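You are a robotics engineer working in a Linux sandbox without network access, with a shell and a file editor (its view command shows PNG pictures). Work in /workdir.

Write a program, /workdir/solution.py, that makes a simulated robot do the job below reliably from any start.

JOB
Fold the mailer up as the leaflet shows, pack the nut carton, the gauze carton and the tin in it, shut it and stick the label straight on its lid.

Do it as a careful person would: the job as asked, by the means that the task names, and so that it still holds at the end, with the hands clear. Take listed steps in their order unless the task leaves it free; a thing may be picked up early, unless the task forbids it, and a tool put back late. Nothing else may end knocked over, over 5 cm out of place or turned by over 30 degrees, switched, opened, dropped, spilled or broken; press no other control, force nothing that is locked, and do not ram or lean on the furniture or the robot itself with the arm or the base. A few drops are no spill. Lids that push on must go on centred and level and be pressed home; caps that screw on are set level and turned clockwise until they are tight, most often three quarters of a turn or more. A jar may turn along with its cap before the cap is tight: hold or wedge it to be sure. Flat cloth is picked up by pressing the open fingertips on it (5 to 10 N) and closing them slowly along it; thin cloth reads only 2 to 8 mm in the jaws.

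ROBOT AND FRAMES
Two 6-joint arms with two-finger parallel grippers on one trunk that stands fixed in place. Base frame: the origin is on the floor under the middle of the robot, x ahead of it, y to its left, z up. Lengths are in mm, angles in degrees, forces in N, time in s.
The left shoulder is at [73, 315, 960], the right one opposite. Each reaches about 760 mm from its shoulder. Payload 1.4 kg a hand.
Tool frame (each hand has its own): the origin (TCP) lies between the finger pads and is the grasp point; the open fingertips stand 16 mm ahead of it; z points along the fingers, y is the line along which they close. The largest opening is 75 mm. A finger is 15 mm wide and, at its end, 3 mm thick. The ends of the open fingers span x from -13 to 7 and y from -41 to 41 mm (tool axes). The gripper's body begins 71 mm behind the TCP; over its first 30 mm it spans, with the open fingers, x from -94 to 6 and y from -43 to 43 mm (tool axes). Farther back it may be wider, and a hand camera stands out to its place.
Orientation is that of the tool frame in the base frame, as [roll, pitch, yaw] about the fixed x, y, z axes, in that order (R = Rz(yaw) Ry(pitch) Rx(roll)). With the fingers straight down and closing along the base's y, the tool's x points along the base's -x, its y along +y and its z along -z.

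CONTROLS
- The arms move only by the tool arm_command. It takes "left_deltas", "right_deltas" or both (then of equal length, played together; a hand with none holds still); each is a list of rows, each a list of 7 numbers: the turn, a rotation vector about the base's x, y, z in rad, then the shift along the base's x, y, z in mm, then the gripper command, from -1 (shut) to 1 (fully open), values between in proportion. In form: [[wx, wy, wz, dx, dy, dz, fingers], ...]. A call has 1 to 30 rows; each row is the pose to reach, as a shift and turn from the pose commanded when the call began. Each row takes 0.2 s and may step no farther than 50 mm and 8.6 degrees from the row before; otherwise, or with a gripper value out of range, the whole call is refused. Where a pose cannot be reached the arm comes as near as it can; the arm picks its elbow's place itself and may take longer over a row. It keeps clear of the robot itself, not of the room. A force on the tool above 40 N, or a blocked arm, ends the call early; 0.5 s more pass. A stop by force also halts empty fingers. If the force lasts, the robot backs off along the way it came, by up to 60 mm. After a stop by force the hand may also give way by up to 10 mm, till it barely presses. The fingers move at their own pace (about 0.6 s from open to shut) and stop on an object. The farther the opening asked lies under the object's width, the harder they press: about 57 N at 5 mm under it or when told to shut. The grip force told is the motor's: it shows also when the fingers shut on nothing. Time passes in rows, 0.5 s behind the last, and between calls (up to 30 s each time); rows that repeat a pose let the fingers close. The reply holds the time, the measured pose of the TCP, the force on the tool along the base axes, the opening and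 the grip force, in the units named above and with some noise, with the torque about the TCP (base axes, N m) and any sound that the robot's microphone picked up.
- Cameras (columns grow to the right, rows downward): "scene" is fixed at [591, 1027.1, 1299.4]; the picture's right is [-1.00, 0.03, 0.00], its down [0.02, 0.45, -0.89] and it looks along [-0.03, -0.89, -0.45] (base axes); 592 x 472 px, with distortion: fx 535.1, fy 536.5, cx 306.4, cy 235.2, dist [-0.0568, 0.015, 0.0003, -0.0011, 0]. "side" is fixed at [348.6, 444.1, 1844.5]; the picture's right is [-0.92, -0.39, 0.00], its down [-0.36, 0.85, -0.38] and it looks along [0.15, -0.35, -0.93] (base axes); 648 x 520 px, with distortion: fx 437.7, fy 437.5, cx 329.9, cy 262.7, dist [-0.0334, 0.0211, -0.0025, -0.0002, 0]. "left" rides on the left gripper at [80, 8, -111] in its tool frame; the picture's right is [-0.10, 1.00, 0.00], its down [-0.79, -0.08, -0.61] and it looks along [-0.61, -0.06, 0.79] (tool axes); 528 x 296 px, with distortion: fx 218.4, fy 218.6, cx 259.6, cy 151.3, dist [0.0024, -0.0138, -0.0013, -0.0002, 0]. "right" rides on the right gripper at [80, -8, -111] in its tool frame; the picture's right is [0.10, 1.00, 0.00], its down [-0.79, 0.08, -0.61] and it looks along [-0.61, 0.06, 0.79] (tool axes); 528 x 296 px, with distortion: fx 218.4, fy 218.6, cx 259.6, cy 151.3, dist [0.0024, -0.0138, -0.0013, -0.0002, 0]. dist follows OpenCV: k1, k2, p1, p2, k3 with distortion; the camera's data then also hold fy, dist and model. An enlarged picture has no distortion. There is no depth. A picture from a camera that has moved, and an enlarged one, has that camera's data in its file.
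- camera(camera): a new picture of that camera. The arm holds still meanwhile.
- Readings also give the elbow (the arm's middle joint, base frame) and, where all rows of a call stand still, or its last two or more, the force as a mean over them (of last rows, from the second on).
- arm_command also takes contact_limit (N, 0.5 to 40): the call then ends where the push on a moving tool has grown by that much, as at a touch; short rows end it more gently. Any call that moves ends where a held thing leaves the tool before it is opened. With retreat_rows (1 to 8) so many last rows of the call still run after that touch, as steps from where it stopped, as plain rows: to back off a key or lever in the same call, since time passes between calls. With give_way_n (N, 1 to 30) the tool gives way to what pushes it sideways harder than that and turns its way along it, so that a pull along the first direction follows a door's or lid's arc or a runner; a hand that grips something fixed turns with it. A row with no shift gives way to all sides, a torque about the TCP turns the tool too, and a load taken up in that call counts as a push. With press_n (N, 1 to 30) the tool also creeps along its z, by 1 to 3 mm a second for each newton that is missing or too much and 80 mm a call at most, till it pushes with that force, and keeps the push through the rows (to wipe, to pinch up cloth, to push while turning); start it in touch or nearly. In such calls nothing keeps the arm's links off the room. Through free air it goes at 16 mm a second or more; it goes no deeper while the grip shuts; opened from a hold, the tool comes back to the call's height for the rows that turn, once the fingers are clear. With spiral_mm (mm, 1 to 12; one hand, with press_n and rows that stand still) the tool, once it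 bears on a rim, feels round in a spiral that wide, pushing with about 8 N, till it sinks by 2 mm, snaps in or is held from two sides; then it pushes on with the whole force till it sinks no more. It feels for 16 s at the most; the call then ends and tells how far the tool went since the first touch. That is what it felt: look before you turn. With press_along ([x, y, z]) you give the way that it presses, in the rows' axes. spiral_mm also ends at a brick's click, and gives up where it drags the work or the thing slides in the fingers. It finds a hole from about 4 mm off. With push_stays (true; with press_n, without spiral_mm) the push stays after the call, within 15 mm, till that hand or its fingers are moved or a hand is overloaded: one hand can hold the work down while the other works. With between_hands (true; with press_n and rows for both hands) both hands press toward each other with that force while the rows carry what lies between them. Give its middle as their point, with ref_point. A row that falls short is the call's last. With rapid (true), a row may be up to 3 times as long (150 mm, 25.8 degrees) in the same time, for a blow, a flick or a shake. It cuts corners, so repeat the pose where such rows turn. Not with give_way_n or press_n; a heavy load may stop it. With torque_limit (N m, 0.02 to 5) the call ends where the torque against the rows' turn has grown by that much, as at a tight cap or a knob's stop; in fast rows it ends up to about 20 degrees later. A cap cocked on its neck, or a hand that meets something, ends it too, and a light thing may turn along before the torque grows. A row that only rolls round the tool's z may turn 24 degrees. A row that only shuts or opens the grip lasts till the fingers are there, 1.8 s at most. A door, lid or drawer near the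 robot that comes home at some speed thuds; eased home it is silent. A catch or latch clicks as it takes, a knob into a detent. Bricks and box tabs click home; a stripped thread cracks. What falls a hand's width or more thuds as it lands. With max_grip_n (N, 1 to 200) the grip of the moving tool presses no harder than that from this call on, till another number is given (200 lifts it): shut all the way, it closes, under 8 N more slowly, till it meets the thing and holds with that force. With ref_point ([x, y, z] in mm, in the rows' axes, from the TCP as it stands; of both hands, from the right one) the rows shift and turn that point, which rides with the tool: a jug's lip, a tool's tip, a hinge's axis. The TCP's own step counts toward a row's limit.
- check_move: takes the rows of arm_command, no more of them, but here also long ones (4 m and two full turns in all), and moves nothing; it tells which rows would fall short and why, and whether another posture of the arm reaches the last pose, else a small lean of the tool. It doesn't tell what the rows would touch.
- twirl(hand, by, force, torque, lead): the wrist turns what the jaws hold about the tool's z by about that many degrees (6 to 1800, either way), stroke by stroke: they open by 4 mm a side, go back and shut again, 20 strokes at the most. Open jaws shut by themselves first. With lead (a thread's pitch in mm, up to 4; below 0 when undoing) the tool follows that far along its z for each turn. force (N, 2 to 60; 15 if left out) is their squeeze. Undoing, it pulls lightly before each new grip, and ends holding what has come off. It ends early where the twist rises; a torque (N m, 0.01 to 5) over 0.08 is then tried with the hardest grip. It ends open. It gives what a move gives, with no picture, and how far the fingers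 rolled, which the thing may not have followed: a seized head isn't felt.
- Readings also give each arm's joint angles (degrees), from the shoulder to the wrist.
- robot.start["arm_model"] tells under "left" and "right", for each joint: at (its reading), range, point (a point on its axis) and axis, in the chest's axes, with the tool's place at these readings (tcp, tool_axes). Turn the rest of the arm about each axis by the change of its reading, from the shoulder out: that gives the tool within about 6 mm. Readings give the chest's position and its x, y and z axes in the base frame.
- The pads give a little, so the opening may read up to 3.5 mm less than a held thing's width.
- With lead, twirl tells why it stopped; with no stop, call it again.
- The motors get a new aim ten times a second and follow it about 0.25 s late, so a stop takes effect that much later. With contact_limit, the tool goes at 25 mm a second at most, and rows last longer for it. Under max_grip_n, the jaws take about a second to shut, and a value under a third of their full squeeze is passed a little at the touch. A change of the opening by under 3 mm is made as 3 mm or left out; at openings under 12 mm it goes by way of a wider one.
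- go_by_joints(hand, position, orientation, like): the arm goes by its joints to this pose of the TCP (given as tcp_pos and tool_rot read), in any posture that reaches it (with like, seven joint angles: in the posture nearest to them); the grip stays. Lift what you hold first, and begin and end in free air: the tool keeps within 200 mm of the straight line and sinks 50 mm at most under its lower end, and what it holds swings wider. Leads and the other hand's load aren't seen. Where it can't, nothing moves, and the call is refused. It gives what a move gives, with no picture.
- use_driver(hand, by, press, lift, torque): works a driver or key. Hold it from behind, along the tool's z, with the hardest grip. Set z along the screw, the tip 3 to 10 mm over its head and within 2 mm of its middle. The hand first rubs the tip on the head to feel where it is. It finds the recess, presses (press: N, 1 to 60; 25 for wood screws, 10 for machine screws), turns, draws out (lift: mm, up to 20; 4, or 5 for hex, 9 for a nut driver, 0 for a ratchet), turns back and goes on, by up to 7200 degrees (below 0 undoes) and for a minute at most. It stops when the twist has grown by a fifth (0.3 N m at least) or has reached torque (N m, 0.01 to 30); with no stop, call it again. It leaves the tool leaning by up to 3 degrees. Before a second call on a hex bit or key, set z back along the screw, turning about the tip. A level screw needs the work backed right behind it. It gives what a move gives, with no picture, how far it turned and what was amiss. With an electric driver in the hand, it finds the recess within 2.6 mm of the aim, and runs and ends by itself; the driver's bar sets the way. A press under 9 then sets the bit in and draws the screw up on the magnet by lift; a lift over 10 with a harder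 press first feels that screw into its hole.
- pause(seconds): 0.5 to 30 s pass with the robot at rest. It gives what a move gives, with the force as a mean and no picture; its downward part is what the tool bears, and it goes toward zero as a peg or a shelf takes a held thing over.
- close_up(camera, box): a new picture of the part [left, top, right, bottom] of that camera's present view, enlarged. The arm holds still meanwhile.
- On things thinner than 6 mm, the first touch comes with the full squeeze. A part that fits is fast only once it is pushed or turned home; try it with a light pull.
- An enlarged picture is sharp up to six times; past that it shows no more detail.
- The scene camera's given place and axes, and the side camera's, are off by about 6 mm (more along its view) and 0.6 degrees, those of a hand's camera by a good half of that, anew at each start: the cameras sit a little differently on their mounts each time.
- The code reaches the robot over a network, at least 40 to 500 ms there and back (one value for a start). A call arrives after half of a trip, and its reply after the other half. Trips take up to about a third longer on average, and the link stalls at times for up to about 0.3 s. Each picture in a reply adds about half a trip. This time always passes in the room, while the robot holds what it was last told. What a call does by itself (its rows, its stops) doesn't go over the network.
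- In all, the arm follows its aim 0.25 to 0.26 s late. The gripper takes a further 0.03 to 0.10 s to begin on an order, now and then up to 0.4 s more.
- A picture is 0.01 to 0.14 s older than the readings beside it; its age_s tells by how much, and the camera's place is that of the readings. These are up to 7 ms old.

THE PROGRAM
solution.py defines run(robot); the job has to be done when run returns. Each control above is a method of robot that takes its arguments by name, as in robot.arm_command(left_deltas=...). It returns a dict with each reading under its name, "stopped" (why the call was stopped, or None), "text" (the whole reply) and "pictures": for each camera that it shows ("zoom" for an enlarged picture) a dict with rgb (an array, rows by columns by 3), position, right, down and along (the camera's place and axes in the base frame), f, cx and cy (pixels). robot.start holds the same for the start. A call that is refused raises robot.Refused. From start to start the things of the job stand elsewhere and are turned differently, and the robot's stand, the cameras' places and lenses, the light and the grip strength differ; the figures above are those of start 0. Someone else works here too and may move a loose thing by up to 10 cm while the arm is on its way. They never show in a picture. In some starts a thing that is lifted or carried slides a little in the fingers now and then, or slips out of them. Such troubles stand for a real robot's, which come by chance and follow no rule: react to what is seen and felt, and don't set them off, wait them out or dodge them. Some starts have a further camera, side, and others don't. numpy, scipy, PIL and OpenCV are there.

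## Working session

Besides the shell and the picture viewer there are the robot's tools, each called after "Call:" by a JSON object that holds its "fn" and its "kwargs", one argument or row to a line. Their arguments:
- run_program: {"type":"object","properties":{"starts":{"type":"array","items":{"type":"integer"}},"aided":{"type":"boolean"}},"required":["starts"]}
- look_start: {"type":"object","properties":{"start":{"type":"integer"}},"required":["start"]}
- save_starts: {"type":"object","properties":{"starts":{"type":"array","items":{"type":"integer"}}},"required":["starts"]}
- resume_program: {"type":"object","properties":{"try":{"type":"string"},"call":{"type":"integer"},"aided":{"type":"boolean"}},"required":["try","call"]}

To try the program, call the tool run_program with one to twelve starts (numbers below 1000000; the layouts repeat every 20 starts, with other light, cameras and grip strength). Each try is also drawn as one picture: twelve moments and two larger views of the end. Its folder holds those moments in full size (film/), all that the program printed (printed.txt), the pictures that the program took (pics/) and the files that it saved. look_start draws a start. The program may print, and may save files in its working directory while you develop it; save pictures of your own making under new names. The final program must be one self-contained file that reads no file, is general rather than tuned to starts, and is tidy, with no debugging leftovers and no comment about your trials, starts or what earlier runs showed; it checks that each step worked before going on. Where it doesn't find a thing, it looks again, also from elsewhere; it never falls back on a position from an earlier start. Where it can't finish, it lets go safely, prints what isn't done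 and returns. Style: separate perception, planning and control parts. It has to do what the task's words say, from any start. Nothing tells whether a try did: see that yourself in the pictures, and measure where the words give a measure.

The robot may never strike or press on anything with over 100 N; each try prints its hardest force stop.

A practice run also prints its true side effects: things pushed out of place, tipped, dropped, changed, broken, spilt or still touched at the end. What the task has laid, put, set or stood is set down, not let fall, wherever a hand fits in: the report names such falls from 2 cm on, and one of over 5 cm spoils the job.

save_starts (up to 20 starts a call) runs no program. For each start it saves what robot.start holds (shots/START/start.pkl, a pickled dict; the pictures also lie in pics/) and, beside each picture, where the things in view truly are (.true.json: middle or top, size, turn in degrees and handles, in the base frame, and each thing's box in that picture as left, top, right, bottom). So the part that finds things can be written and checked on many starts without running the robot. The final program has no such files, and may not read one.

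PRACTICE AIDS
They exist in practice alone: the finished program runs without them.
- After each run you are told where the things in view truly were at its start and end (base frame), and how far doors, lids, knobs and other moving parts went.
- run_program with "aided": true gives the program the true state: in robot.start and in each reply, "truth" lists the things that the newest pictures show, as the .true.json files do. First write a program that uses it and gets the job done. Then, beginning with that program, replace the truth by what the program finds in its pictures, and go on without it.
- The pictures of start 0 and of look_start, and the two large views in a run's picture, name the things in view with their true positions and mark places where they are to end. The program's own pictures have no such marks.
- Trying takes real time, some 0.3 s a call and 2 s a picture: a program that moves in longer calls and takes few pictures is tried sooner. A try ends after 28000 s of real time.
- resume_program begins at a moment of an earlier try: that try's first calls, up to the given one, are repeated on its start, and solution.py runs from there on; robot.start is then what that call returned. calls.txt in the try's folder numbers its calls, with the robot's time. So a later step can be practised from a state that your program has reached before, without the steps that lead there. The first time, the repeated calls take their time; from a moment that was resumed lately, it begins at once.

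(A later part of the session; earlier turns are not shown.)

View /tmp/m.jpg

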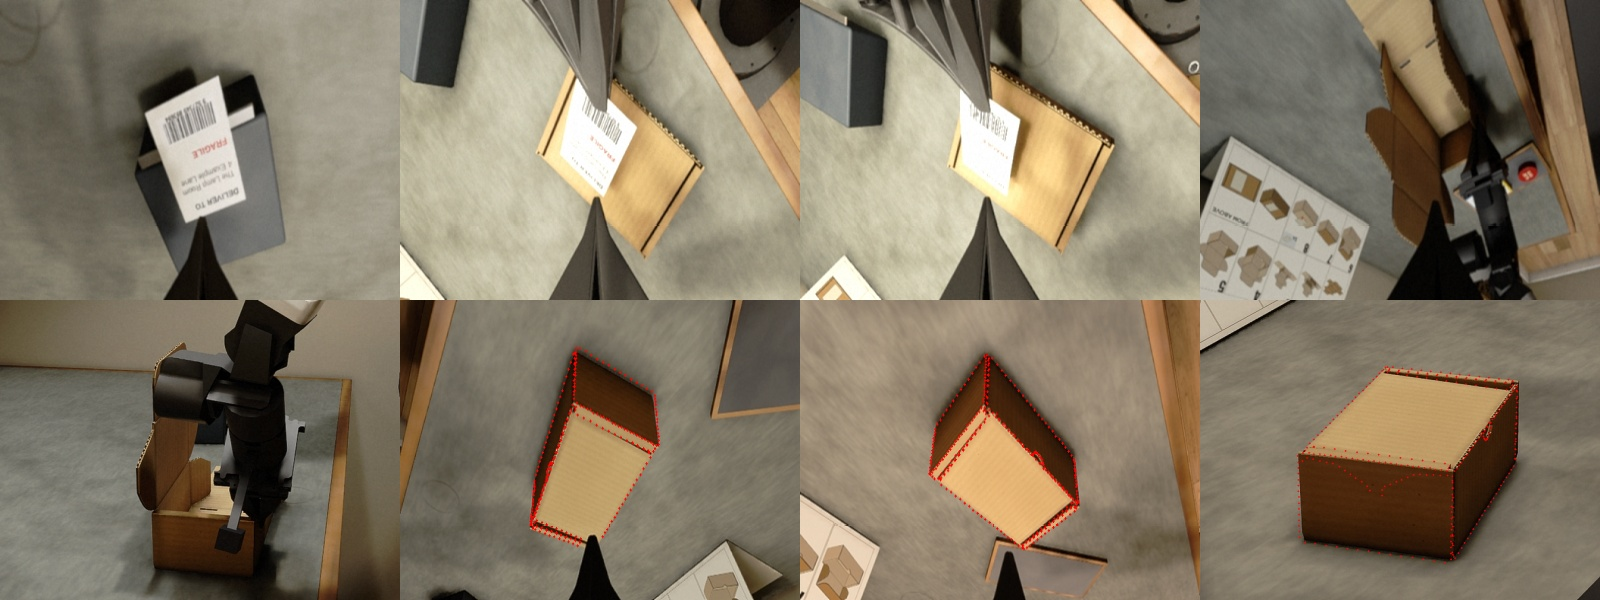

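```bash
cd /workdir && grep -A60 build_left runs/088_start46/log.txt | grep -v '^back\|^front\|^lower\|near' | cut -c1-175 | sed -n '1,19p'; echo; ./lg.sh 088_start54 'build_right' | cut -c1-150 | sed -n '9,32p'; for s in 40 41 42 43 45 48 51 54 56 57 58; do echo "$s $(grep -h '^roll\|^palm' runs/088_start$s/log.txt | awk '/^roll/{printf " | ";for(i=2;i<=NF;i++) if($i~/=/) printf "%s ",$i} /^palm/{printf "p%s ",$2}' | cut -c1-230)"; done
```

```text
== build_left_side 689s cpu 47s
grip 2.4 r[60.7 81.6 149.3] e[0. 0.3 1.9] F[0. -4. -0.] M[3. 11. 2.] -0 0 lid=1 B=79
look7 fit 0.62 0s [366. -69. -93.] B=89 | [-0. -0.] 0
peak l[-46.4 34.4 37.2] e[-6.6 -3.8 -6.4] F[-1. -1. -2.] M[3. 10. 2.] -1 0 beL=164
look8 fit 0.62 1s [365. -69. -94.] beL=98 | [ 0. -1.] 0
look9 fit 0.58 3s [364. -69. -94.] B=79 | [ 0. -1.] 0
grip 2.4 r[41.7 -58.1 39. ] e[-0.1 0.6 -0.2] F[-1. 2. -0.] M[2. 9. 2.] -1 0 B=78 beL=96
carried r[45. -29. 42.6] e[-0.3 -1.9 2. ] F[1. -3. 1.] M[1. 33. 4.] 4 2
set r[45.2 -29.7 37.5] e[-0.5 -1.2 1.2] F[1. -0. 14.] M[0. 33. 2.] 4 0 F=88 B=77
look10 fit 0.57 0s [386. -69. -90.] F=89 | [ 0. -1.] 0
peak l[-58.9 -31.1 32.1] e[-2.2 -2.7 -0.1] F[-2. -3. 1.] M[5. 13. 2.] -1 0 feL=150
look11 fit 0.56 2s [388. -70. -91.] feL=91 | [-0.  0.] 0
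lifted r[56.5 -56.6 75.3] e[-3.1 -0.6 1.4] F[-1. 2. -2.] M[9. 7. 37.] 1 14 F=77 oR=2 feL=90 tR=3 iR=3
under l[-193.3 -15.7 59.7] e[1.1 -1.5 -1.8] F[-1. -0. -2.] M[11. 6. 37.] 1 15 iL=2 tL=2 oL=5
   ! right hand out of reach, : row 1 (row 1: the arm can't take that pose from this posture; short by 0.0 mm and 3.0 degrees)
look12 fit 0.56 1s [378. -80. -90.] F=85 oL=45 | [-0. -0.] 0
  why right z [-0.7 -0.2 -0.7] x [-0.7  0.2  0.7] [joint,self,room,arms] [ 3. 21. 21. 21.] at [0 0 0 0] of 3 q [-1.2 48.3 65.5 82.1 43.4 87.7]
     gap 36 {}
  why right z [-0.8 -0.1 -0.5] x [-0.5  0.2  0.8] [joint,self,room,arms] [ 6. 21. 21. 21.] at [0 0 0 0] of 3 q [-3.8 50.1 71.4 78.8 34.3 82.6]

look19 fit 0.47 1s [381.  28. -91.] feR=91 | [ 1. -2.] 0
lifted l[-57.8 -51.5 48.3] e[3.8 0.5 2. ] F[0. -0. 3.] M[-11. 5. 24.] 1 14 feR=90
under r[189. -13.4 55. ] e[0.2 -3.5 -1.9] F[0. 0. -2.] M[-10. 5. 24.] 1 15
look20 fit 0.60 1s [383.  30. -91.] oR=47 | [ 1. -1.] 0
grip 2.2 l[-60.5 50.6 153.9] e[-0.3 -0.1 -0.4] F[-0. 4. 0.] M[-3. 5. 2.] 0 0
look21 fit 0.58 0s [384.  30. -91.] | [ 0. -1.] -1
roll r[59.5 23. 57.5] e[25.3 -12.7 -33.5] F[4. -10. 17.] M[-18. 27. 2.] 3 0 tR=2 iR=120 oR=88 beR=111 wR=-5 tuck=-0 lid=8
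pinch 13.0 r[67.2 25.2 57. ] e[17.6 -14.9 -26. ] F[2. -3. 1.] M[-18. 28. 1.] 3 0 tR=17 iR=138 oR=90 beR=90
palm 0 r[67.8 23.3 51. ] e[17. -13. -37.6] F[3. -12. 28.] M[-18. 28. 2.] 3 0 tR=25 iR=135
palm 0 r[67.6 27.6 37.5] e[17.2 -17.3 -28.1] F[4. -9. 28.] M[-18. 28. 1.] 3 0 iR=125 tR=50
palm 0 r[68.7 28.1 24.5] e[16.1 -17.8 -18. ] F[0. -2. 19.] M[-18. 28. 1.] 3 0 iR=122 tR=57
palm 0 r[70.5 25.4 13.7] e[14.3 -15.1 -10.2] F[-2. 1. 17.] M[-18. 28. 1.] 3 0 iR=120 tR=60 B=91
look22 fit 0.53 4s [396.  36. -90.] tuck=-1 beR=86 oR=52 tR=40 iR=71 | [ 1. -0.] 0
   ! stopped in row 5 (right hand): the held thing left the tool
roll r[80.8 14.4 25.2] e[4. 1.7 1.1] F[2. -4. 1.] M[-5. 5. 1.] 1 0 tR=44 wR=-3
pinch 10.1 r[81.7 17.8 34.4] e[3.1 -1.7 -1.1] F[-0. -0. -1.] M[-4. 5. 2.] 1 0 iR=123 tR=54
palm 0 r[81.6 19.2 21.9] e[3.2 -3.1 -3.6] F[-1. -1. 8.] M[-4. 5. 1.] 1 0 iR=120 tR=59
   ! stopped in row 5 (right hand): the held thing left the tool
palm 0 r[80.8 17.7 18.8] e[4. -1.7 -4.4] F[0. -2. 15.] M[-4. 5. 1.] 1 0 iR=118 tR=61
palm 0 r[81.2 16.7 17.3] e[3.6 -0.7 -6. ] F[1. -3. 21.] M[-4. 5. 1.] 1 0 iR=115 tR=65
palm 0 r[82.5 15.1 14.3] e[2.3 1. -6. ] F[0. -4. 26.] M[-4. 5. 1.] 1 0 iR=110 tR=70
look23 fit 0.52 4s [396.  37. -90.] oR=52 tR=48 iR=69 | [ 2. -2.] -1
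   ! stopped in row 30 (right hand): the held thing left the tool
roll r[80.5 14.1 25.8] e[4.3 2. 0.5] F[1. -5. 3.] M[-8. 11. 1.] 2 0 iR=116 tR=50
40  | iL=58 oL=89 tL=97 feL=90 B=88 F=86 p0 p0 p0 p0  | iL=100 tL=79 p2  | iR=57 oR=89 tR=98 feR=90 lid=3 B=90 p2 
41  | iL=57 oL=89 tL=98 feL=90 B=89 F=86 p2  | iR=54 oR=89 tR=98 feR=89 lid=3 p2 
42  | iL=58 oL=89 beL=90 feL=90 tL=98 B=89 F=88 p0 p0 p0 p0  | iL=109 lid=-0 p0 p2 
43  | iL=56 tL=98 feL=90 lid=3 B=88 F=86 p2  | iR=56 oR=89 beR=90 tR=98 feR=90 p2 
45  | iL=55 oL=89 beL=90 tL=98 feL=90 lid=3 B=88 F=87 p0 p0 p0 p0  | p0 p0 p0 p0  | iL=103 p2  | iR=57 oR=89 beR=89 tR=98 p2 
48  | iL=57 oL=89 beL=89 tL=96 feL=90 B=88 F=85 p2  | iR=52 oR=89 tR=98 beR=90 feR=90 p2 
51  | iL=56 oL=89 beL=89 tL=98 feL=90 B=88 p0 p0 p0 p0  | iL=102 tL=77 lid=1 p2  | iR=59 oR=89 tR=98 p2 
54  | iL=58 oL=89 tL=98 feL=90 B=88 p2  | tR=2 iR=120 oR=88 beR=111 wR=-5 tuck=-0 lid=8 p0 p0 p0 p0  | tR=44 wR=-3 p0 p0 p0 p0  | iR=116 tR=50 p0 p0 p0 p0  | iR=115 tR=51 p0 p0 p0 p0 
56  | iL=58 oL=89 tL=98 feL=90 B=89 F=86 p2  | iR=56 oR=89 beR=90 tR=98 feR=90 p2 
57  | iL=57 oL=89 beL=89 tL=98 feL=90 B=89 F=87 p0 p0 p0 p0  | iL=90 tL=74 p0 p0 p0  | iL=88 tL=72 B=88 p0 p0 p0  | iL=104 tL=76 p2  | iR=57 beR=90 tR=98 feR=90 p2 
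58  | iL=57 oL=89 beL=90 tL=98 feL=90 B=88 F=87 p2  | iR=53 oR=89 tR=98 beR=90 feR=90 p0 p2 
```

```bash
cd /workdir && for s in 40 42 45 51 57 41 43 48 56 58; do echo "-- $s"; grep -h -m4 '^roll\|^pinch\|^palm' runs/088_start$s/log.txt | sed 's/ M\[[^]]*\]//' | awk '/^roll/{n++} n<2' | cut -c1-110; done; echo; for s in 40 51; do grep -h '^roll\|^pinch\|^palm\|left the tool' runs/088_start$s/log.txt | sed 's/ M\[[^]]*\]//' | sed -n 1,13p | cut -c1-100; done; ./lg.sh 088_start54 'build_right' | cut -c1-150 | sed -n '1,8p'; grep -h '^lower' runs/088_start54/log.txt | tail -7 | cut -c1-120
```

```text
-- 40
roll l[-76.7 8.1 26.1] e[-8.1 2.2 -2.1] F[-1. -4. 2.] -0 0 iL=58 oL=89 tL=97 feL=90 B=88 F=86
pinch 8.5 l[-85.9 8.9 29.3] e[1.1 1.4 1.7] F[-0. 0. -6.] -0 1 iL=103 tL=77
palm 0 l[-86.1 8.8 26.3] e[1.3 1.5 -12.9] F[-3. -8. 20.] -0 0
palm 0 l[-84.3 6.6 24.6] e[-0.5 3.7 -15.1] F[-3. -10. 27.] -0 0
-- 42
roll l[-76.4 10.2 23. ] e[-8.4 0.1 1. ] F[-0. -4. 2.] 0 0 iL=58 oL=89 beL=90 feL=90 tL=98 B=89 F=88
pinch 8.5 l[-86.9 10. 29.8] e[2.1 0.3 1.2] F[1. -1. -7.] 0 3 iL=111 tL=69 lid=2 B=91
palm 0 l[-85.1 16.4 23.9] e[0.3 -6.2 -10.4] F[-2. -7. 17.] 0 0
palm 0 l[-83.8 15.1 22.8] e[-1. -4.8 -13.4] F[-1. -8. 25.] 0 0
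-- 45
roll l[-76.2 10.7 25.5] e[-8.6 -0.4 -1.5] F[0. -4. 2.] -2 0 iL=55 oL=89 beL=90 tL=98 feL=90 lid=3 B=88 F=87
pinch 8.5 l[-86.4 11.3 29.8] e[1.6 -1. 1.2] F[1. -0. -5.] -1 2 iL=110 tL=70 B=90
palm 0 l[-86.2 12.1 26.2] e[1.4 -1.8 -12.7] F[-4. -8. 19.] -1 0
palm 0 l[-84.9 10.9 24.6] e[0.1 -0.6 -15.1] F[-3. -10. 27.] -1 0 lid=1
-- 51
roll l[-75. 8.9 26.1] e[-9.8 1.4 -2.1] F[-1. -3. 3.] 2 0 iL=56 oL=89 beL=89 tL=98 feL=90 B=88
pinch 8.9 l[-86.2 10.8 29.4] e[1.4 -0.5 1.6] F[1. -1. -6.] 2 1 iL=110 tL=70
palm 0 l[-86.2 10.2 25.5] e[1.4 0.1 -12. ] F[-2. -5. 16.] 2 0 iL=106 tL=74
palm 0 l[-84.7 7.9 24. ] e[-0.1 2.4 -14.5] F[-2. -6. 22.] 2 0
-- 57
roll l[-77.4 9.1 25.1] e[-7.4 1.1 -1.1] F[-1. -4. 3.] -1 0 iL=57 oL=89 beL=89 tL=98 feL=90 B=89 F=87
pinch 8.6 l[-84.6 17. 40.6] e[-0.2 -6.7 -9.6] F[0. -1. -3.] -1 3 iL=110 tL=70 B=91
palm 0 l[-81.9 21.6 35.7] e[-2.9 -11.3 -22.3] F[-4. -7. 22.] 0 0
palm 0 l[-82.2 19.6 32.1] e[-2.6 -9.3 -22.6] F[-3. -9. 27.] 0 0
-- 41
roll l[-75.4 10. 25.4] e[-9.4 0.3 -1.4] F[-0. -4. 3.] 0 0 iL=57 oL=89 tL=98 feL=90 B=89 F=86
pinch 12.8 l[-83.4 16.4 38.3] e[-1.4 -6.1 -7.3] F[-0. -0. -3.] 0 2 iL=109 tL=69 B=91
palm 2 l[-83.8 18.2 29.1] e[-1. -7.9 -15.7] F[-2. -5. 17.] 0 0 iL=100 tL=81 B=89
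-- 43
roll l[-75.3 9.4 26.5] e[-9.5 0.9 -2.5] F[-0. -5. 2.] 0 0 iL=56 tL=98 feL=90 lid=3 B=88 F=86
pinch 9.4 l[-84.8 10.4 30.5] e[0. -0.1 0.5] F[0. -0. -6.] -1 2 iL=110 oL=90 tL=70
palm 2 l[-86.1 11.7 20.1] e[1.3 -1.4 -6.7] F[-1. -3. 12.] -1 0 iL=100 tL=80
-- 48
roll l[-74.9 9.8 26.1] e[-9.9 0.5 -2.1] F[-1. -4. 1.] -0 0 iL=57 oL=89 beL=89 tL=96 feL=90 B=88 F=85
pinch 9.4 l[-85.2 12.7 31.3] e[0.4 -2.4 -0.3] F[0. 1. -6.] -0 3 iL=107 tL=73 lid=3 B=91
palm 2 l[-83.9 10.3 12.7] e[-0.9 -0. 0.8] F[-1. 1. 7.] -0 0 iL=100 tL=81 B=88 F=88
-- 56
roll l[-76.8 10.6 25.2] e[-8. -0.3 -1.2] F[0. -4. 3.] -0 0 iL=58 oL=89 tL=98 feL=90 B=89 F=86
pinch 9.7 l[-84.3 18.6 39.3] e[-0.5 -8.3 -8.3] F[-1. -2. -4.] -0 3 iL=110 tL=69 B=91
palm 2 l[-84. 18.5 21.3] e[-0.8 -8.2 -7.9] F[-2. -0. 11.] -0 0 iL=98 tL=82 lid=-2
-- 58
roll l[-76. 9.3 24.8] e[-8.8 1. -0.8] F[-0. -3. 3.] 1 0 iL=57 oL=89 beL=90 tL=98 feL=90 B=88 F=87
pinch 9.4 l[-85. 10.7 31.3] e[0.2 -0.4 -0.3] F[-1. -1. -6.] 1 4 iL=107 tL=73 B=91
palm 2 l[-85.5 10. 12.7] e[0.7 0.3 0.8] F[0. 0. 6.] 0 0 iL=99 tL=82 B=88

roll l[-76.7 8.1 26.1] e[-8.1 2.2 -2.1] F[-1. -4. 2.] -0 0 iL=58 oL=89 tL=97 feL=90 B=88 F=86
   ! stopped in row 12 (left hand): the held thing left the tool
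pinch 8.5 l[-85.9 8.9 29.3] e[1.1 1.4 1.7] F[-0. 0. -6.] -0 1 iL=103 tL=77
palm 0 l[-86.1 8.8 26.3] e[1.3 1.5 -12.9] F[-3. -8. 20.] -0 0
palm 0 l[-84.3 6.6 24.6] e[-0.5 3.7 -15.1] F[-3. -10. 27.] -0 0
palm 0 l[-85.1 4.7 20.7] e[0.3 5.6 -14.2] F[-3. -10. 30.] -0 0
palm 0 l[-85.2 4. 20.1] e[0.4 6.3 -16.7] F[-4. -10. 36.] -0 0
roll l[-86.2 9.3 22.7] e[1.4 1. 1.3] F[-2. -3. 2.] -0 0 iL=100 tL=79
pinch 8.5 l[-85.4 15.8 34.7] e[0.6 -5.5 -3.7] F[0. -0. -4.] -0 0 tL=81
palm 2 l[-83.5 14.8 33.1] e[-1.3 -4.5 -19.6] F[-3. -6. 23.] -0 0
roll r[75.6 8.1 25.4] e[9.2 2.2 -1.4] F[1. -3. 3.] 0 0 iR=57 oR=89 tR=98 feR=90 lid=3 B=90
pinch 9.2 r[84.2 9.1 27.8] e[0.6 1.2 3.2] F[-0. -0. -6.] 0 0 iR=110 tR=70
palm 2 r[84.4 10.7 22.2] e[0.4 -0.4 -8.7] F[2. -3. 12.] 0 0 iR=100 tR=80
roll l[-75. 8.9 26.1] e[-9.8 1.4 -2.1] F[-1. -3. 3.] 2 0 iL=56 oL=89 beL=89 tL=98 feL=90 B=88
   ! stopped in row 11 (left hand): the held thing left the tool
pinch 8.9 l[-86.2 10.8 29.4] e[1.4 -0.5 1.6] F[1. -1. -6.] 2 1 iL=110 tL=70
palm 0 l[-86.2 10.2 25.5] e[1.4 0.1 -12. ] F[-2. -5. 16.] 2 0 iL=106 tL=74
palm 0 l[-84.7 7.9 24. ] e[-0.1 2.4 -14.5] F[-2. -6. 22.] 2 0
palm 0 l[-84.9 7.4 22.4] e[0.1 2.9 -16. ] F[-3. -7. 27.] 2 0
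palm 0 l[-86.6 4.8 18.2] e[1.8 5.5 -14.7] F[-2. -7. 30.] 2 0
roll l[-85.2 9.5 24.3] e[0.4 0.8 -0.3] F[-2. -2. 2.] 2 0 iL=102 tL=77 lid=1
pinch 9.5 l[-85.3 19.1 40.6] e[0.5 -8.8 -9.6] F[-0. -0. -1.] 2 0 tL=79
palm 2 l[-83.3 20. 27.1] e[-1.5 -9.7 -13.6] F[-2. -1. 12.] 2 0 iL=100 tL=81
roll r[77.2 8.8 22.2] e[7.6 1.5 1.8] F[-0. -3. 2.] 2 0 iR=59 oR=89 tR=98
   ! stopped in row 11 (right hand): the held thing left the tool
pinch 9.5 r[85.3 19.3 40.4] e[-0.5 -9. -9.4] F[0. -2. -3.] 2 0 iR=102 tR=79
== build_right_side 1313s cpu 65s
grip 2.2 l[-42.4 -54.7 38.6] e[0.8 -0. -0.5] F[2. 2. -0.] M[-3. 3. 2.] 1 0 F=89
carried l[-80.5 -49.2 43.2] e[2.4 1.6 1.4] F[2. 3. -1.] M[-40. 7. 7.] -1 1
set l[-81.5 -51.1 37.2] e[3.4 3.6 1.5] F[-1. -3. 13.] M[-39. 5. 2.] -1 0
look17 fit 0.50 1s [379.  28. -92.] | [ 0. -1.] 0
peak r[60. 37.9 29. ] e[-1.3 -0.3 4.4] F[1. -3. 2.] M[-3. 4. 2.] 1 0
look18 fit 0.47 1s [379.  28. -92.] beR=96 | [ 1. -2.] 0
peak r[59.7 -30.8 30.3] e[0.4 -2.7 0.4] F[1. -3. 1.] M[-4. 6. 2.] 2 0 feR=150
lower r[179.5 -15.4 62.6] e[1.5 -0.5 -0.7] F[0. 1. 1.] M[-8. 4. 12.] 0 7 iR=7 tR=8 oR=15
lower r[170.3 -13.9 66.6] e[2.6 -1.1 -2. ] F[1. 0. 2.] M[-7. 5. 6.] 0 2 oR=28
lower r[160.9 -14.5 66.8] e[1.4 0.4 -0.9] F[3. -0. 2.] M[-7. 5. 2.] 0 0 iR=5 oR=38
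lower r[148.6 -13.4 78.8] e[-0.2 0.8 -0.4] F[2. 0. -3.] M[-6. 5. 1.] 1 0 oR=48
lower r[131.6 -13. 88.6] e[1. 1.6 -0.6] F[2. -1. -1.] M[-6. 5. 2.] 1 1 tR=6 oR=59
lower r[114.3 -11.5 95.2] e[1.1 1. -0.8] F[2. -1. -1.] M[-5. 5. 2.] 1 0 oR=71
lower r[95.5 -10.9 99. ] e[1.6 0.9 -1.6] F[3. -5. 2.] M[-5. 5. 1.] 1 0 iR=-3 tR=-2 oR=86
```

```bash
cd /workdir && cat tools/ck.py | cut -c1-200; cat > tools/st.py <<'EOF'
from lib import *
import glob
def state(run,tag,ck):
    """world after the look `tag`, planner, postures"""
    R=load(f'runs/{run}/views.pkl');d=[d for d in R if d['tag']==tag][0]
    c=pickle.load(open(glob.glob(f'runs/{run}/ck_{ck}_*')[0],'rb'))
    w,vs=reload(d);w.locked=c['world']['locked'];track_mailer(w,vs,d['former'])
    p=Planner(w,set())
    for n,v in c['extra']['solids'].items(): p.avoid(n,v)
    return w,p,vs,d
def parked(p,h): return p.arm_cloud(h,link_frames(h,PARKED)[6],0)
EOF
cat tools/st.py - > b.py <<'EOF'
for run,tag in (('088_start54','look21'),('088_start58',None),('088_start48',None)):
    if tag is None:
        L=open(f'runs/{run}/log.txt').read().split('\n');k=[i for i,l in enumerate(L) if l.startswith('roll r')][0];tag=[l for l in L[:k] if l.startswith('look')][-1].split()[0]
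    w,p,vs,d=state(run,tag,'build_right_side')
    arms=p.arm_cloud('left',w.tool(vs[0].postures['left']),0,-8*UP)
    c,work=p.choose('right',*rolling(w,'R'),arms);print(run,tag,round(c,2))
    for g in work[5:13]:
        F=w.panels(**g.folds)['innerR'];A=inverse(F)@g.pose;s=np.sign(A[2,1]);loc=apply(A,FINGER_POINTS[FINGER_POINTS[:,1]*s>=0]+(0,s*g.gap/2,0));loc=loc[off_outline('innerR',loc)<=0]
        print('  ',[round(v) for v in g.folds.values()],'z',(inverse(w.ground)@g.pose)[:3,2],'contact',loc[loc[:,2].argmax()],'tip',apply(A,TIP+(0,s*g.gap/2,0)),round(g.gap))
EOF
python3 b.py
```

```text
import lib;from lib import *
import glob
Planner.choose=lib._choose
def ck(run,name):
    d=pickle.load(open(glob.glob(f'runs/{run}/ck_{name}_*.pkl')[0],'rb'));w=World();w.__dict__.update(d['world']);MOUNTS.update(d['mounts']);p=Planner(w,set())
    for n,v in d['extra']['solids'].items(): p.avoid(n,v)
    return w,p,d['extra']['job']
def cost(p,hand,stroke,arms=np.zeros((0,3))):
    try: return p.choose(hand,*stroke,arms)[0]
    except Failed: return np.inf
def ch(c): return '#' if c==np.inf else str(min(9,int(c)))
088_start54 look21 0.57
   [79, 0, 3] z [-0.2  0.5 -0.8] contact [235.6 -35.9  -0. ] tip [206.7 -12.   -8.4] 0
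   [90, 0, 3] z [-0.2  0.6 -0.8] contact [236.1 -35.2  -0. ] tip [208.7  -8.4  -3.1] 0
   [90, 12, 3] z [-0.2  0.6 -0.8] contact [207.5 -10.7   0. ] tip [209.7  -6.6  -2.7] 19
   [90, 27, 3] z [-0.2  0.7 -0.7] contact [207.8 -10.4  -0. ] tip [209.5  -6.6  -3.4] 31
   [90, 41, 3] z [-0.2  0.7 -0.7] contact [208.  -10.4   0. ] tip [208.8  -6.6  -3.7] 41
   [90, 56, 3] z [-0.2  0.7 -0.7] contact [208.4 -10.4   0. ] tip [208.3  -6.6  -3.8] 50
   [90, 70, 3] z [-0.2  0.7 -0.7] contact [209.3 -10.5  -0. ] tip [208.1  -6.7  -3.6] 56Traceback (most recent call last):
  File "/workdir/b.py", line 20, in <module>
    print('  ',[round(v) for v in g.folds.values()],'z',(inverse(w.ground)@g.pose)[:3,2],'contact',loc[loc[:,2].argmax()],'tip',apply(A,TIP+(0,s*g.gap/2,0)),round(g.gap))
                                                                                                       ~~~~~~~~~~~~~~~^^
ValueError: attempt to get argmax of an empty sequence
```

```bash
cd /workdir && grep -n "ear" src/model.py | cut -c1-220; cat tools/st.py - > b.py <<'EOF'
for run,tag in (('088_start42','look18'),('088_start54','look17')):
    w,p,vs,d=state(run,tag,'build_right_side')
    arms=p.arm_cloud('left',w.tool(vs[0].postures['left']),0,-8*UP)
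    c,work=p.choose('right',*turning(w,'back_earR',153),arms);print(run,tag,round(c,2))
    for g in work[2:9]:
        F=w.panels(**g.folds)['back_earR'];A=inverse(F)@g.pose;loc=apply(A,FINGER_POINTS);loc=loc[off_outline('back_earR',loc)<=0]
        print('  ',[round(v) for v in g.folds.values()],'z',A[:3,2],'x',A[:3,0],'contact',loc[loc[:,2].argmax()],'tip',apply(A,TIP),joints_for('right',g.pose).round())
EOF
python3 b.py; for s in 40 41 43 45 48 51 54 56 57 58; do grep -h -m2 '^back_earR' runs/088_start$s/log.txt | sed 's/back_earR//;s/ F\[.*\] -\?[0-9]* [0-9]*//' | cut -c1-60| tr '\n' ' '; echo; done; grep -h '^back_earR' runs/088_start42/log.txt | sed -n '5,6p;9,10p' | cut -c1-100
```

```text
12:    ear = [(85, 56.8), (129.7, 56.8), (133.6, 60.7), (133.6, 106.2), (108.9, 120.3), (85, 122)]
24:            'front_ear': ('front', 85, [(x, -y) for x, y in ear], (5,)),
25:            'back_ear': ('back', 85, ear, (5,)),
088_start42 look18 0.94
   [-1] z [-0.5 -0.8 -0.2] x [-0.8  0.4  0.4] contact [131.9 106.7  -0. ] tip [124.2  89.1 -11.1] [ 27.  43. 106.   6.  70. 101.]
   [13] z [-0.5 -0.8 -0.1] x [-0.7  0.4  0.6] contact [133.5 106.7   0. ] tip [123.3  89.   -8.9] [ 28.  41. 109.   4.  70. 102.]
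   [27] z [-0.7 -0.7  0.1] x [-0.4  0.5  0.8] contact [120.9  90.1  -0. ] tip [121.9  88.6  -5.1] [ 27.  42. 116.  -9.  62. 103.]
   [41] z [-0.5 -0.8  0.4] x [-0.2  0.6  0.8] contact [121.3  90.1  -0. ] tip [120.9  88.   -4.9] [ 26.  45. 108.   4.  57. 101.]
   [55] z [-0.6 -0.7  0.3] x [-0.   0.4  0.9] contact [121.7  89.7   0. ] tip [120.3  88.7  -5.1] [ 31.  39. 126. -26.  70. 107.]
   [69] z [-0.6 -0.7  0.4] x [0.4 0.3 0.9] contact [119.9  91.2   0. ] tip [119.7  88.5  -4.6] [ 32.  39. 124. -24.  71.  96.]
   [83] z [-0.6 -0.6  0.5] x [0.5 0.2 0.8] contact [120.6  90.9   0. ] tip [119.1  88.4  -4.5] [ 36.  39. 130. -37.  80.  98.]
088_start54 look17 0.83
   [-1] z [-0.5 -0.8 -0.3] x [-0.8  0.3  0.6] contact [132.4 106.2   0. ] tip [123.6  89.7 -11.9] [ 12.  38. 112.  10.  63.  73.]
   [13] z [-0.5 -0.8 -0.1] x [-0.7  0.4  0.6] contact [133.5 106.5   0. ] tip [123.3  89.1  -9.4] [ 12.  36. 118.   6.  63.  85.]
   [27] z [-0.6 -0.8  0. ] x [-0.6  0.4  0.6] contact [131.1 102.9   0. ] tip [123.   88.6  -6.3] [ 13.  33. 124.   3.  64.  98.]
   [41] z [-0.6 -0.7  0.2] x [-0.4  0.6  0.7] contact [121.   90.2  -0. ] tip [121.6  88.1  -4.9] [ 11.  36. 127.  -6.  55.  98.]
   [55] z [-0.6 -0.7  0.4] x [-0.2  0.6  0.8] contact [121.3  90.1  -0. ] tip [120.7  88.   -4.9] [ 12.  36. 129.  -8.  55.  99.]
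   [69] z [-0.5 -0.8  0.3] x [-0.1  0.4  0.9] contact [121.8  89.7   0. ] tip [120.4  88.6  -5.1] [ 19.  29. 137. -18.  70. 106.]
   [83] z [-0.4 -0.8  0.4] x [0.2 0.4 0.9] contact [122.6  89.4   0. ] tip [120.1  88.3  -4.6] [ 20.  29. 138. -18.  71. 108.]
 r[128.4 43. 31.5] e[-2.4 1.9 2.6] beR=26  r[101. 20.1 29.2] e[-2.3 4.3 6.1] beR=78 
 r[126.3 44.9 29.3] e[-1.8 -0.4 4. ] beR=24  r[94.8 24. 40.2] e[4.4 -1.8 -5.1] beR=22 
 r[126.4 45. 32.8] e[-0.3 -0.9 1. ] beR=25 F=90  r[101.2 21.9 31.4] e[-2.4 1.6 3. ] beR=77 
 r[126.9 45.1 33. ] e[-0.8 -1. 0.7] beR=26  r[100.8 19.1 33.6] e[-1.4 1.4 0.2] beR=79 
 r[126.9 45.3 29.6] e[-2.4 -0.1 3.9] beR=24  r[92.7 17. 35.2] e[2.2 3.7 0.9] 
 r[127.7 45.1 29.9] e[-1.5 -0.4 4. ] beR=22 F=89  r[100.3 20.3 32.9] e[-1. 0.6 1.2] beR=77 
 r[127.8 44.7 32.6] e[-1.5 1.4 1.7] beR=23  r[101.5 22.9 34.7] e[-2.1 -0.8 0.5] beR=75 
 r[127.6 42.7 30.3] e[-1.2 1.7 3.3] beR=25  r[97.3 17.3 28.9] e[-2.1 2.7 6.4] beR=76 
 r[126.6 45.2 35.4] e[-0.1 -1.9 -2.1] beR=25  r[98. 17.6 33.1] e[0.4 2.6 -0.4] beR=84 
 r[127.8 44.8 31.7] e[-1.6 0.1 2.2] beR=24 F=90  r[101.1 19.9 32.1] e[-2.1 4. 2.6] beR=76 
back_earR r[114.5 39.3 35.3] e[2.1 -5.7 -2. ] F[1. -2. 3.] M[-6. 10. 2.] 1 0 beR=40
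back_earR r[80.8 18.5 35.1] e[1.6 2. 0.9] F[1. 1. 2.] M[-6. 10. 2.] 1 0 beR=21
back_earR r[80.6 19. 35.2] e[1.7 1.4 0.7] F[0. 1. 2.] M[-6. 10. 2.] 1 0 beR=21
back_earR r[54.1 41.1 32. ] e[-2.8 -1.5 3.1] F[1. -1. 2.] M[-6. 10. 2.] 1 0 beR=10
```

```bash
cd /workdir && cat tools/st.py - > b.py <<'EOF'
w,p,vs,d=state('088_start46','look12','build_left_side')
print(w.folds['back'],w.x[[0,1,5]])
opts,path=grasping(w,'right','back',[dict(tilt=0,back=89)])
for c,R,inw in opts:
    gs=path(R,inw);qs=[joints_for('right',g.pose) for g in gs]
    if any(q is None for q in qs): continue
    jr=[round(p.joint_room('right',q)) for q in qs]
    if min(jr)<-12 or inw>12: continue
    cl=[]
    for q,g in zip(qs,gs):
        t=p.mailer_cloud(g.folds,g.touch);t=t[(t-g.pose[:3,3])@g.pose[:3,2]<-38]
        cl.append(round(p.clearance('right',q,g.gap,np.vstack([t,p.room(g.folds,g.touch)]),parked(p,'left'))))
    print(round(c,2),inw,jr,cl,qs[0].round())
import lib;Planner.choose=lib._choose
for hand in HANDS:
  for B in (68,74,80,88):
    w.expect('back',B);row=''
    for y in ((-110,-80,-40,0,60,110) if hand=='right' else (-40,0,60,110,150)):
        for x in (370,385,400):
            for yaw in (-98,-90,-82):
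                w.may_have_slid(0,0,flat_frame(x,y,yaw))
                try: row+=str(min(9,int(Planner(w,set()).choose(hand,*grasping(w,hand,'back',[dict(tilt=0,back=89)]))[0])))
                except Failed: row+='#'
            row+=' '
        row+='| '
    print(hand,B,row)
EOF
python3 b.py
```

```text
75.25163024257813 [377.7 -79.9 -89.5]
1.25 0 [-11, 13, 19] [21, 16, 16] [  -5.   53.   57.   96.   25. -104.]
2.25 12 [-7, 17, 19] [21, 11, 11] [  -4.   52.   59.   93.   24. -100.]
1.25 0 [-4, 18, 19] [4, 0, -9] [-10.  58.  69.  89.  28.  67.]
2.25 12 [0, 19, 19] [4, -11, -11] [-9. 56. 71. 85. 27. 70.]
0.56 0 [-9, 12, 24] [21, 21, 21] [ -4.  52.  55.  95.  29. -98.]
1.56 12 [-6, 16, 24] [21, 15, 15] [ -2.  50.  57.  91.  29. -95.]
0.56 0 [-2, 17, 24] [21, 4, -7] [-10.  55.  68.  87.  32.  71.]
1.56 12 [1, 21, 24] [17, -7, -9] [-8. 54. 70. 84. 31. 74.]
0.14 0 [-9, 11, 29] [21, 21, 21] [ -2.  51.  52.  94.  34. -94.]
1.14 12 [-6, 14, 29] [21, 10, -6] [ -0.  50.  54.  91.  33. -92.]
0.14 0 [-2, 16, 29] [21, 8, -7] [-8. 53. 66. 87. 36. 75.]
1.14 12 [1, 19, 27] [21, -2, -9] [-7. 52. 68. 84. 35. 78.]
0.0 0 [-10, 10, 34] [21, 21, 21] [  0.  51.  49.  95.  38. -91.]
1.0 12 [-7, 12, 34] [21, 6, -6] [  2.  50.  50.  93.  38. -88.]
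0.0 0 [-2, 15, 28] [21, 9, -3] [-7. 52. 64. 87. 40. 78.]
1.0 12 [0, 18, 25] [21, 3, -7] [-6. 51. 66. 85. 40. 81.]
0.14 0 [-11, 8, 35] [21, 10, -6] [  2.  52.  44.  96.  43. -88.]
1.14 12 [-9, 9, 37] [21, 2, -8] [  4.  51.  45.  94.  42. -85.]
0.14 0 [-3, 14, 26] [21, 21, 21] [-6. 51. 62. 88. 45. 81.]
1.14 12 [-1, 16, 24] [21, 9, 0] [-4. 50. 63. 86. 44. 83.]
1.56 12 [-12, 7, 35] [21, -1, -8] [  6.  53.  39.  97.  47. -83.]
0.56 0 [-4, 12, 25] [21, 18, 18] [-4. 50. 59. 89. 49. 84.]
1.56 12 [-2, 14, 22] [21, 7, 5] [-3. 49. 60. 88. 49. 86.]
1.25 0 [-6, 10, 23] [21, 12, 12] [-2. 50. 55. 91. 54. 87.]
2.25 12 [-5, 11, 21] [21, 4, -1] [-1. 50. 56. 90. 53. 88.]
left 68 #00 #00 #10 | #10 #20 ##0 | ##0 ##0 ##1 | ### ### ### | ### ### ### | 
left 74 100 400 #00 | #00 #00 #00 | #00 #30 ##0 | ##0 ##0 ##0 | ##2 ### ### | 
left 80 000 000 000 | 000 000 100 | 100 #00 #00 | #00 #00 #20 | #20 ##0 ##0 | 
left 88 000 000 000 | 000 000 000 | 000 000 000 | 000 000 000 | 100 100 800 | 
right 68 ### ### ### | 2## ### ### | 0## 0## 0## | 01# 02# 0## | 00# 00# 01# | 00# 00# 01# | 
right 74 0## 0## 3## | 0## 0## 0## | 00# 01# 0## | 00# 00# 00# | 001 002 00# | 000 001 00# | 
right 80 00# 01# 0## | 00# 00# 00# | 000 00# 00# | 000 000 003 | 000 000 000 | 000 000 000 | 
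right 88 000 000 001 | 000 000 000 | 000 000 000 | 000 000 000 | 000 000 000 | 000 000 000 | 
```

```bash
cd /workdir && grep -n "def develop" -A14 src/world.py; grep -n "def tint_of" -A4 src/*.py; cat > b.py <<'EOF'
from lib import *
ims=[]
for s in (41,56,43):
  R=load(f'runs/088_start{s}/views.pkl')
  for d in R:
    t=d['truth'].get('label')
    if d['tag']=='peer' and t and t['centre'][2]>850 and len(ims)<{41:4,56:6,43:8}[s]:
        w,vs=reload(d);v=vs[0];print(s,t['centre'],t['tilt'],apply(inverse(w.ground),t['centre']),w.palettes[v.camera],v.rgb.shape,np.percentile(v.rgb[...,2],[50,90,97]))
        white=np.clip((v.colour.min(-1)-.9)/.4,0,1)*(1-v.card)
        ims+=[v.rgb,np.uint8(np.dstack([white]*3)*255)]
sheet(ims,size=(400,300),cols=4)
EOF
python3 b.py; ./lg.sh 088_start56 stick_label | cut -c1-120 | head -12
```

```text
src/model.py:156:def tint_of(colour):
src/model.py-157-    return np.log((colour[..., 0] + 0.3) / (colour[..., 2] + 0.3))
src/model.py-158-
src/model.py-159-
src/model.py-160-def sample(image, pixels):
41 [394.0, -8.0, 880.0] 38 [ 13.6 -11.8 140. ] (array([213., 207., 178.]), 0.1) (296, 528, 3) [142. 176. 243.]
41 [394.0, -8.0, 880.0] 38 [ 13.6 -11.8 140. ] (array([213., 207., 178.]), 0.1) (296, 528, 3) [144. 183. 243.]
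56 [375.0, 16.0, 874.0] 39 [ 20.   -7.6 134. ] (array([140., 134., 123.]), np.float64(0.2477601327317639)) (296, 528, 3) [121. 146. 240.]
43 [382.0, -21.0, 877.0] 38 [ 20.1 -10.3 137. ] (array([125., 124., 115.]), np.float64(0.2283453377667326)) (296, 528, 3) [125. 142. 233.]
== stick_label 2687s cpu 112s
   located label [-5.  -1.6  0. ] 0
   moved mailer [399.0, 9.0, 741.0] [379.0, 37.0, 741.0] -76.0 -72.0
   moved nut carton [395.0, 38.0, 751.0] [373.0, 66.0, 751.0] 12.0 17.0
   moved gauze carton [431.0, -10.0, 751.0] [413.0, 20.0, 751.0] -77.0 -72.0
   moved tin [385.0, -24.0, 751.0] [368.0, 2.0, 751.0] -13.0 -8.0
   FAILED the mailer has been moved
look37 fit 0.54 11s [376.  37. -72.] | [1. 3.] 1
   label [5. 8.] -0.0 0.64
look38 fit 0.54 1s [376.  38. -73.] | [1. 3.] 0
   shows peeled label (array([18. , -5.5]), 0) 0.9
pressing l[13.2 -20.3 70. ] e[1.8 -1.7 1. ] F[1. -0. 14.] M[1. 3. 1.] 1 0
```

View /tmp/m.jpg

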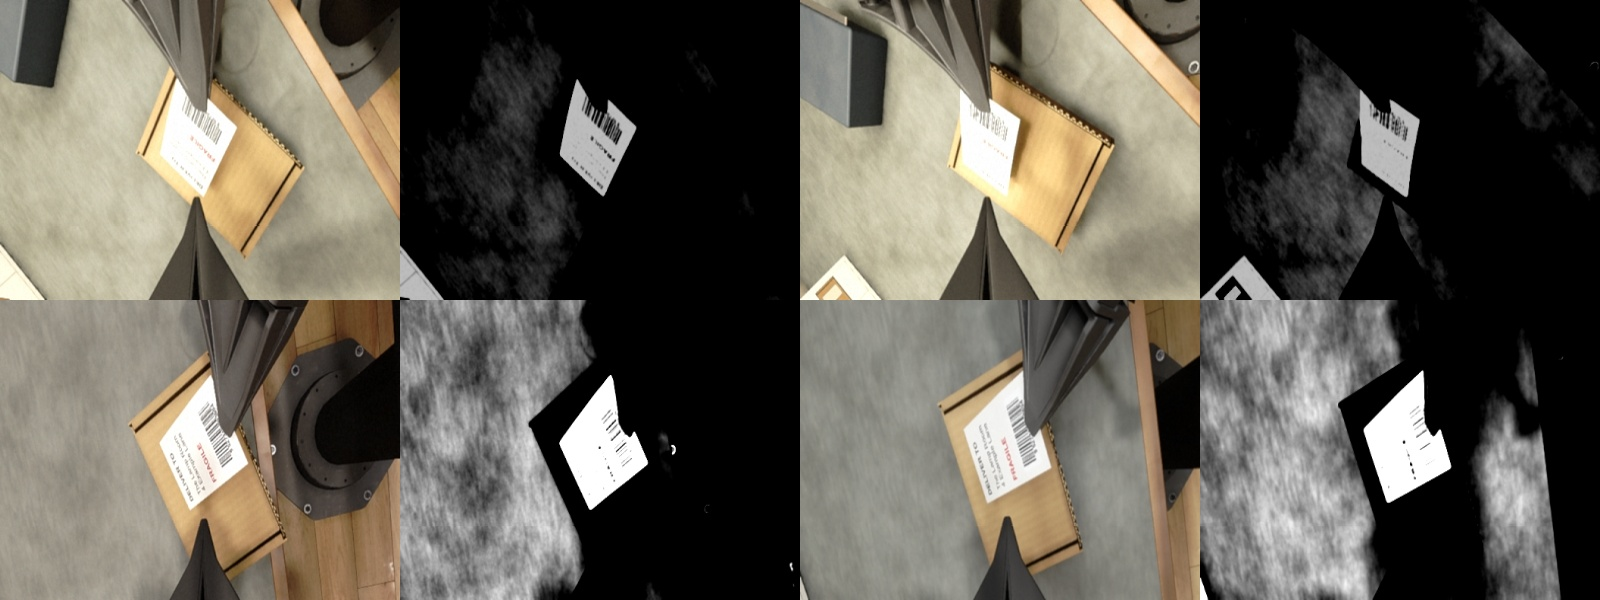

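```bash
cd /workdir && cat > /tmp/a.py <<'EOF'
exec(open('/tmp/sub.py').read())
# perception
sub('see','''        hue, white = np.log(colour + 0.1) @ self.hue[:3] + self.hue[3], np.minimum((colour.min(-1) - 0.9) / 0.4, 1)
''','''        hue = np.log(colour + 0.1) @ self.hue[:3] + self.hue[3]
        white = np.minimum(np.maximum((colour - 0.9) / 0.4, (sample(view.rgb, pixels) - 210.0) / 28).min(-1), 1)
''')
sub('see','''        seen &= ~of_lid | (edges[0][:, 2] > TABLE + 81)
''','''        seen &= ~of_lid | (np.abs(apply(inverse(world.ground), edges[0])) > (97, 63, 81)).any(1)
''')
sub('see',"the lid's edges count only above its rim,","the lid's edges count only away from it,")
sub('see',"if name == 'lid' and world.doubt('tuck')","if name == 'lid' and 'tuck' not in world.locked and world.doubt('tuck')")
# planning
sub('plan','''    def path(R, inward):
''','''    def path(R, inward, before):
''')
sub('plan',"36, touch=touch) for back in (60, 0)]\n        poses","36, touch=touch) for back in (before, 0)]\n        poses")
sub('plan',"    return [(cost + inward / 12, R, inward) for cost, R in turns for inward in (0, 12, 24, 36)], path",
"""    return [(cost + inward / 12 + (60 - before) / 20, R, inward, before)
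            for (cost, R), inward, before in product(turns, (0, 12, 24, 36), (60, 42))], path""")
sub('plan','''    x, y, most = (129, 186, 1.5) if name.startswith('wing') else (121, 90, 1.0)
''','''    xs, y, most = ((129, 129), 186, 1.5) if name.startswith('wing') else ((116, 121), 90, 1.0)
''')
sub('plan',"behind(F, name, (x * k, y * m), (0, -m), 0, R)","behind(F, name, (np.interp(a, (70, 130), xs) * k, y * m), (0, -m), 0, R)")
sub('plan','''        pose = behind(F, inner, (k * 233, -10), inward, 25, R, -np.sign(across))
''','''        depth = np.interp(total, (135, 195), (36, 25))
        pose = behind(F, inner, (k * 233, -10), inward, depth, R, -np.sign(across))
''')
sub('plan',"(1, 3.5, 2))","(1, 4.5, 2))")
sub('plan',"leaving(goal, F, inward, 25, 20)[::-1] + [goal]","leaving(goal, F, inward, depth, 20)[::-1] + [goal]")
sub('plan',"BERTHS = {'gauze carton': ((23, 24), (27, 29), -11), 'tin': ((25, -22), (29, -17), 5), 'nut carton': ((-28, 3), (-32, 3), -6)}",
"""BERTHS = {'gauze carton': (27, 29), 'tin': (29, -17), 'nut carton': (-32, 3)}
WAYS_IN = {'gauze carton': ((23, 24), (24, 25)), 'tin': ((-20, -14), (21, -22)), 'nut carton': ((-28, 3), (-30, 3))}
HELD_AHEAD = {'gauze carton': -11, 'tin': 1, 'nut carton': -6}""")
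put('plan','packing','''def packing(world, name, pose, place=None):
    """The fingers take an item, which stands in this pose, by its sides, lower it into the mailer where there is room
    and bring it to its berth just above the floor."""
    folds = {} if place is None else {'place': tuple(place)}
    floor = (flat_frame(*place) if folds else world.ground) @ frame(p=CARD * UP)
    width, ahead, spots = ITEMS[name][0], HELD_AHEAD[name], (*WAYS_IN[name], BERTHS[name])
    first, slack = (90, 14) if within_walls(world, pose) else (45, 22)

    def path(lean, more, turn):
        take = pose @ frame(rot(UP, turn)) @ reaching_in(lean + more, 0, ahead)
        entry, via, end = (floor @ reaching_in(lean, x, y + ahead) for x, y in spots)
        goals = [(take, up, width + slack) for up in (first, 20, 0)] + [(take, max(first, 50), width)]
        goals += [(entry, up, width) for up in (90, 24, 6)] + [(via, 6, width), (end, 0, width + 6)]
        return [Goal(frame(p=up * UP) @ P, gap, folds=folds, snug=6) for P, up, gap in goals]
    lean = np.interp(np.mean(spots, 0)[1] + ahead, (-18, -3, 5, 17), (26, 34, 38, 40))
    turns = range(0, 360, 15) if name == 'tin' else (0, 180)
    return [(abs(off) / 4 + abs(more) / 3, lean + off, more, turn)
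            for off, more, turn in product((-2, 0, 2), (-12, -6, 0, 7, 14), turns)], path
''')
# job
sub('job',"rig.move({hand: [work[7].pose]}, speed=4)","rig.move({hand: [goal.pose for goal in work[7:]]}, speed=4)")
sub('job',"rig.grip(hand, work[7].gap)","rig.grip(hand, work[-1].gap)")
sub('job',"rig.move({hand: [frame(p=24 * UP) @ work[7].pose, work[4].pose]}, speed=8)","rig.move({hand: [frame(p=24 * UP) @ work[-1].pose, work[4].pose]}, speed=8)")
sub('job',"(*BERTHS[name][1], CARD)","(*BERTHS[name], CARD)")
sub('job',"(0, 0, CARD), (60, 36))","(0, 0, CARD), (66, 48))")
sub('job',"(7, 2.5)","(10, 3)")
sub('job','''        self.rig.laden.remove(hand)
        raise Failed('the label is not in the fingers')
''','')
sub('job',"See with the other hand's camera that the fingers hold the label, and whether it has slid in them.","See with the other hand's camera whether the label has slid in the fingers.")
sub('job','''        rig.move({hand: [Goal(deep, 28), Goal(frame(p=7 * UP) @ deep, 9, 3 * UP)]}, speed=0.8, dwell=4, max_grip_n=200)
        self.trace(f'pinch {rig.opening(hand)}', hand)
''','''        rig.move({hand: [Goal(deep, 28), Goal(frame(p=6 * UP) @ deep, 14, 3 * UP)]}, speed=1.3, dwell=2, max_grip_n=200)
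        for gap in 9.2, 9.9, 10.6:
            rig.grip(hand, 14)
            self.trace(f'wide {rig.opening(hand)} {rig.reply[hand + "_finger_force"]}', hand)
            rig.grip(hand, gap)
            self.trace(f'pinch {rig.opening(hand)} {rig.reply[hand + "_finger_force"]}', hand)
            if rig.opening(hand) > 9.05:
                break
''')
sub('job',"""            self.trace(f'palm {len(rig.sounds)}', hand)
            if rig.sounds.count('click') > 1:
""","""            self.trace(f'palm {len(rig.sounds)} {rig.opening(hand)} {rig.reply[hand + "_finger_force"]}', hand)
            if rig.sounds.count('click') > 1 or np.linalg.norm(rig.force(hand)) > 32:
""")
sub('job',"        self.until(self.past(name, 72), f'the {name} does","        self.until(self.past(name, 80 if 'wing' in name else 72), f'the {name} does")
put('job','shut_lid','''    def shut_lid(self):
        until = partial(self.until, ready=self.steady_box)
        until(self.past('tuck', 38), 'the tuck flap does not stay folded', *[partial(self.crease_flap, 'left')] * 3)
        until(self.past('lid', 35), 'the lid does not stay bent', *[partial(self.bend_lid, 'left')] * 3)
        for tag in ACROSS:
            self.world.lock('wing' + tag, 90, 1)
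        until(self.past('lid', 64), 'the tuck flap does not go in', *[partial(self.tuck_in, 'left')] * 4)
        self.world.lock('tuck', 90, 1)
        with suppress(Failed):
            self.until(self.past('lid', 89), '', *(partial(self.press_lid, 'right', force) for force in (6, 9)))
        self.until(self.past('lid', 81), 'the lid does not stay shut', *[partial(self.press_lid, 'right', 13)] * 2)
''')
EOF
python3 /tmp/a.py; sed -i 's/BERTHS\[name\]\[1\]/BERTHS[name]/' fake_more.py; ./mk.sh < /tmp/full.py; ./lg.sh 088_start41 'dipped' 'stick_label' | tail -4 | cut -c1-150; cat tools/st.py - > b.py <<'EOF'
for s in (51,41,43,45,48,56,57,58):
    R=[d for d in load(f'runs/088_start{s}/views.pkl') if d['tag'].startswith('look')]
    c=pickle.load(open(glob.glob(f'runs/088_start{s}/ck_shut_lid_*')[0],'rb'));out=''
    for d in R[-6:]:
        if d['former']['lid']<30: continue
        w,vs=reload(d);w.locked=dict(c['world']['locked'])
        for t in 'LR': w.lock('wing'+t,90,1)
        if d['former']['lid']>64: w.lock('tuck',90,1)
        f=track_mailer(w,vs,d['former']);out+=f" {f:.2f}:{w.folds['lid']:.0f}/{d['fresh'].get('lid',0):.0f},{w.folds['tuck']:.0f}"
    print(s,out)
EOF
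python3 b.py
```

```text
down r[56.9 -7.5 87. ] e[-2.6 -0.7 3.4] F[1. 6. 1.] M[-5. 2. 1.] 0 0 tuck=100 lid=78 B=90
down r[57. -10.1 71.4] e[-2.2 -2.9 4.5] F[0. 1. 4.] M[-5. 2. 1.] 0 0 tuck=90 lid=90
look35 fit 0.58 4s [403.   8. -77.] lid=89 tuck=86 | [ 2. -4.] 0
== stick_label 2877s cpu 298s
51  0.60:87/0,88 0.58:89/0,87 0.58:89/0,90 0.58:89/0,87
41  0.59:88/90,88 0.58:89/0,90 0.59:88/90,90 0.59:88/90,88 0.59:88/90,90
43  0.60:82/82,90 0.58:88/0,90 0.58:91/0,90 0.58:91/0,90
45  0.58:87/89,88 0.57:90/0,90 0.56:91/0,90 0.56:91/0,90
48  0.61:87/0,88 0.61:90/0,86 0.61:91/0,90 0.60:91/0,90
56  0.58:90/0,87 0.55:91/91,90 0.54:91/92,90 0.54:91/92,90
57  0.58:87/88,89 0.55:91/0,90 0.55:91/0,90 0.55:91/0,90
58  0.60:87/88,88 0.59:89/0,90 0.58:88/0,90 0.56:90/0,90
```

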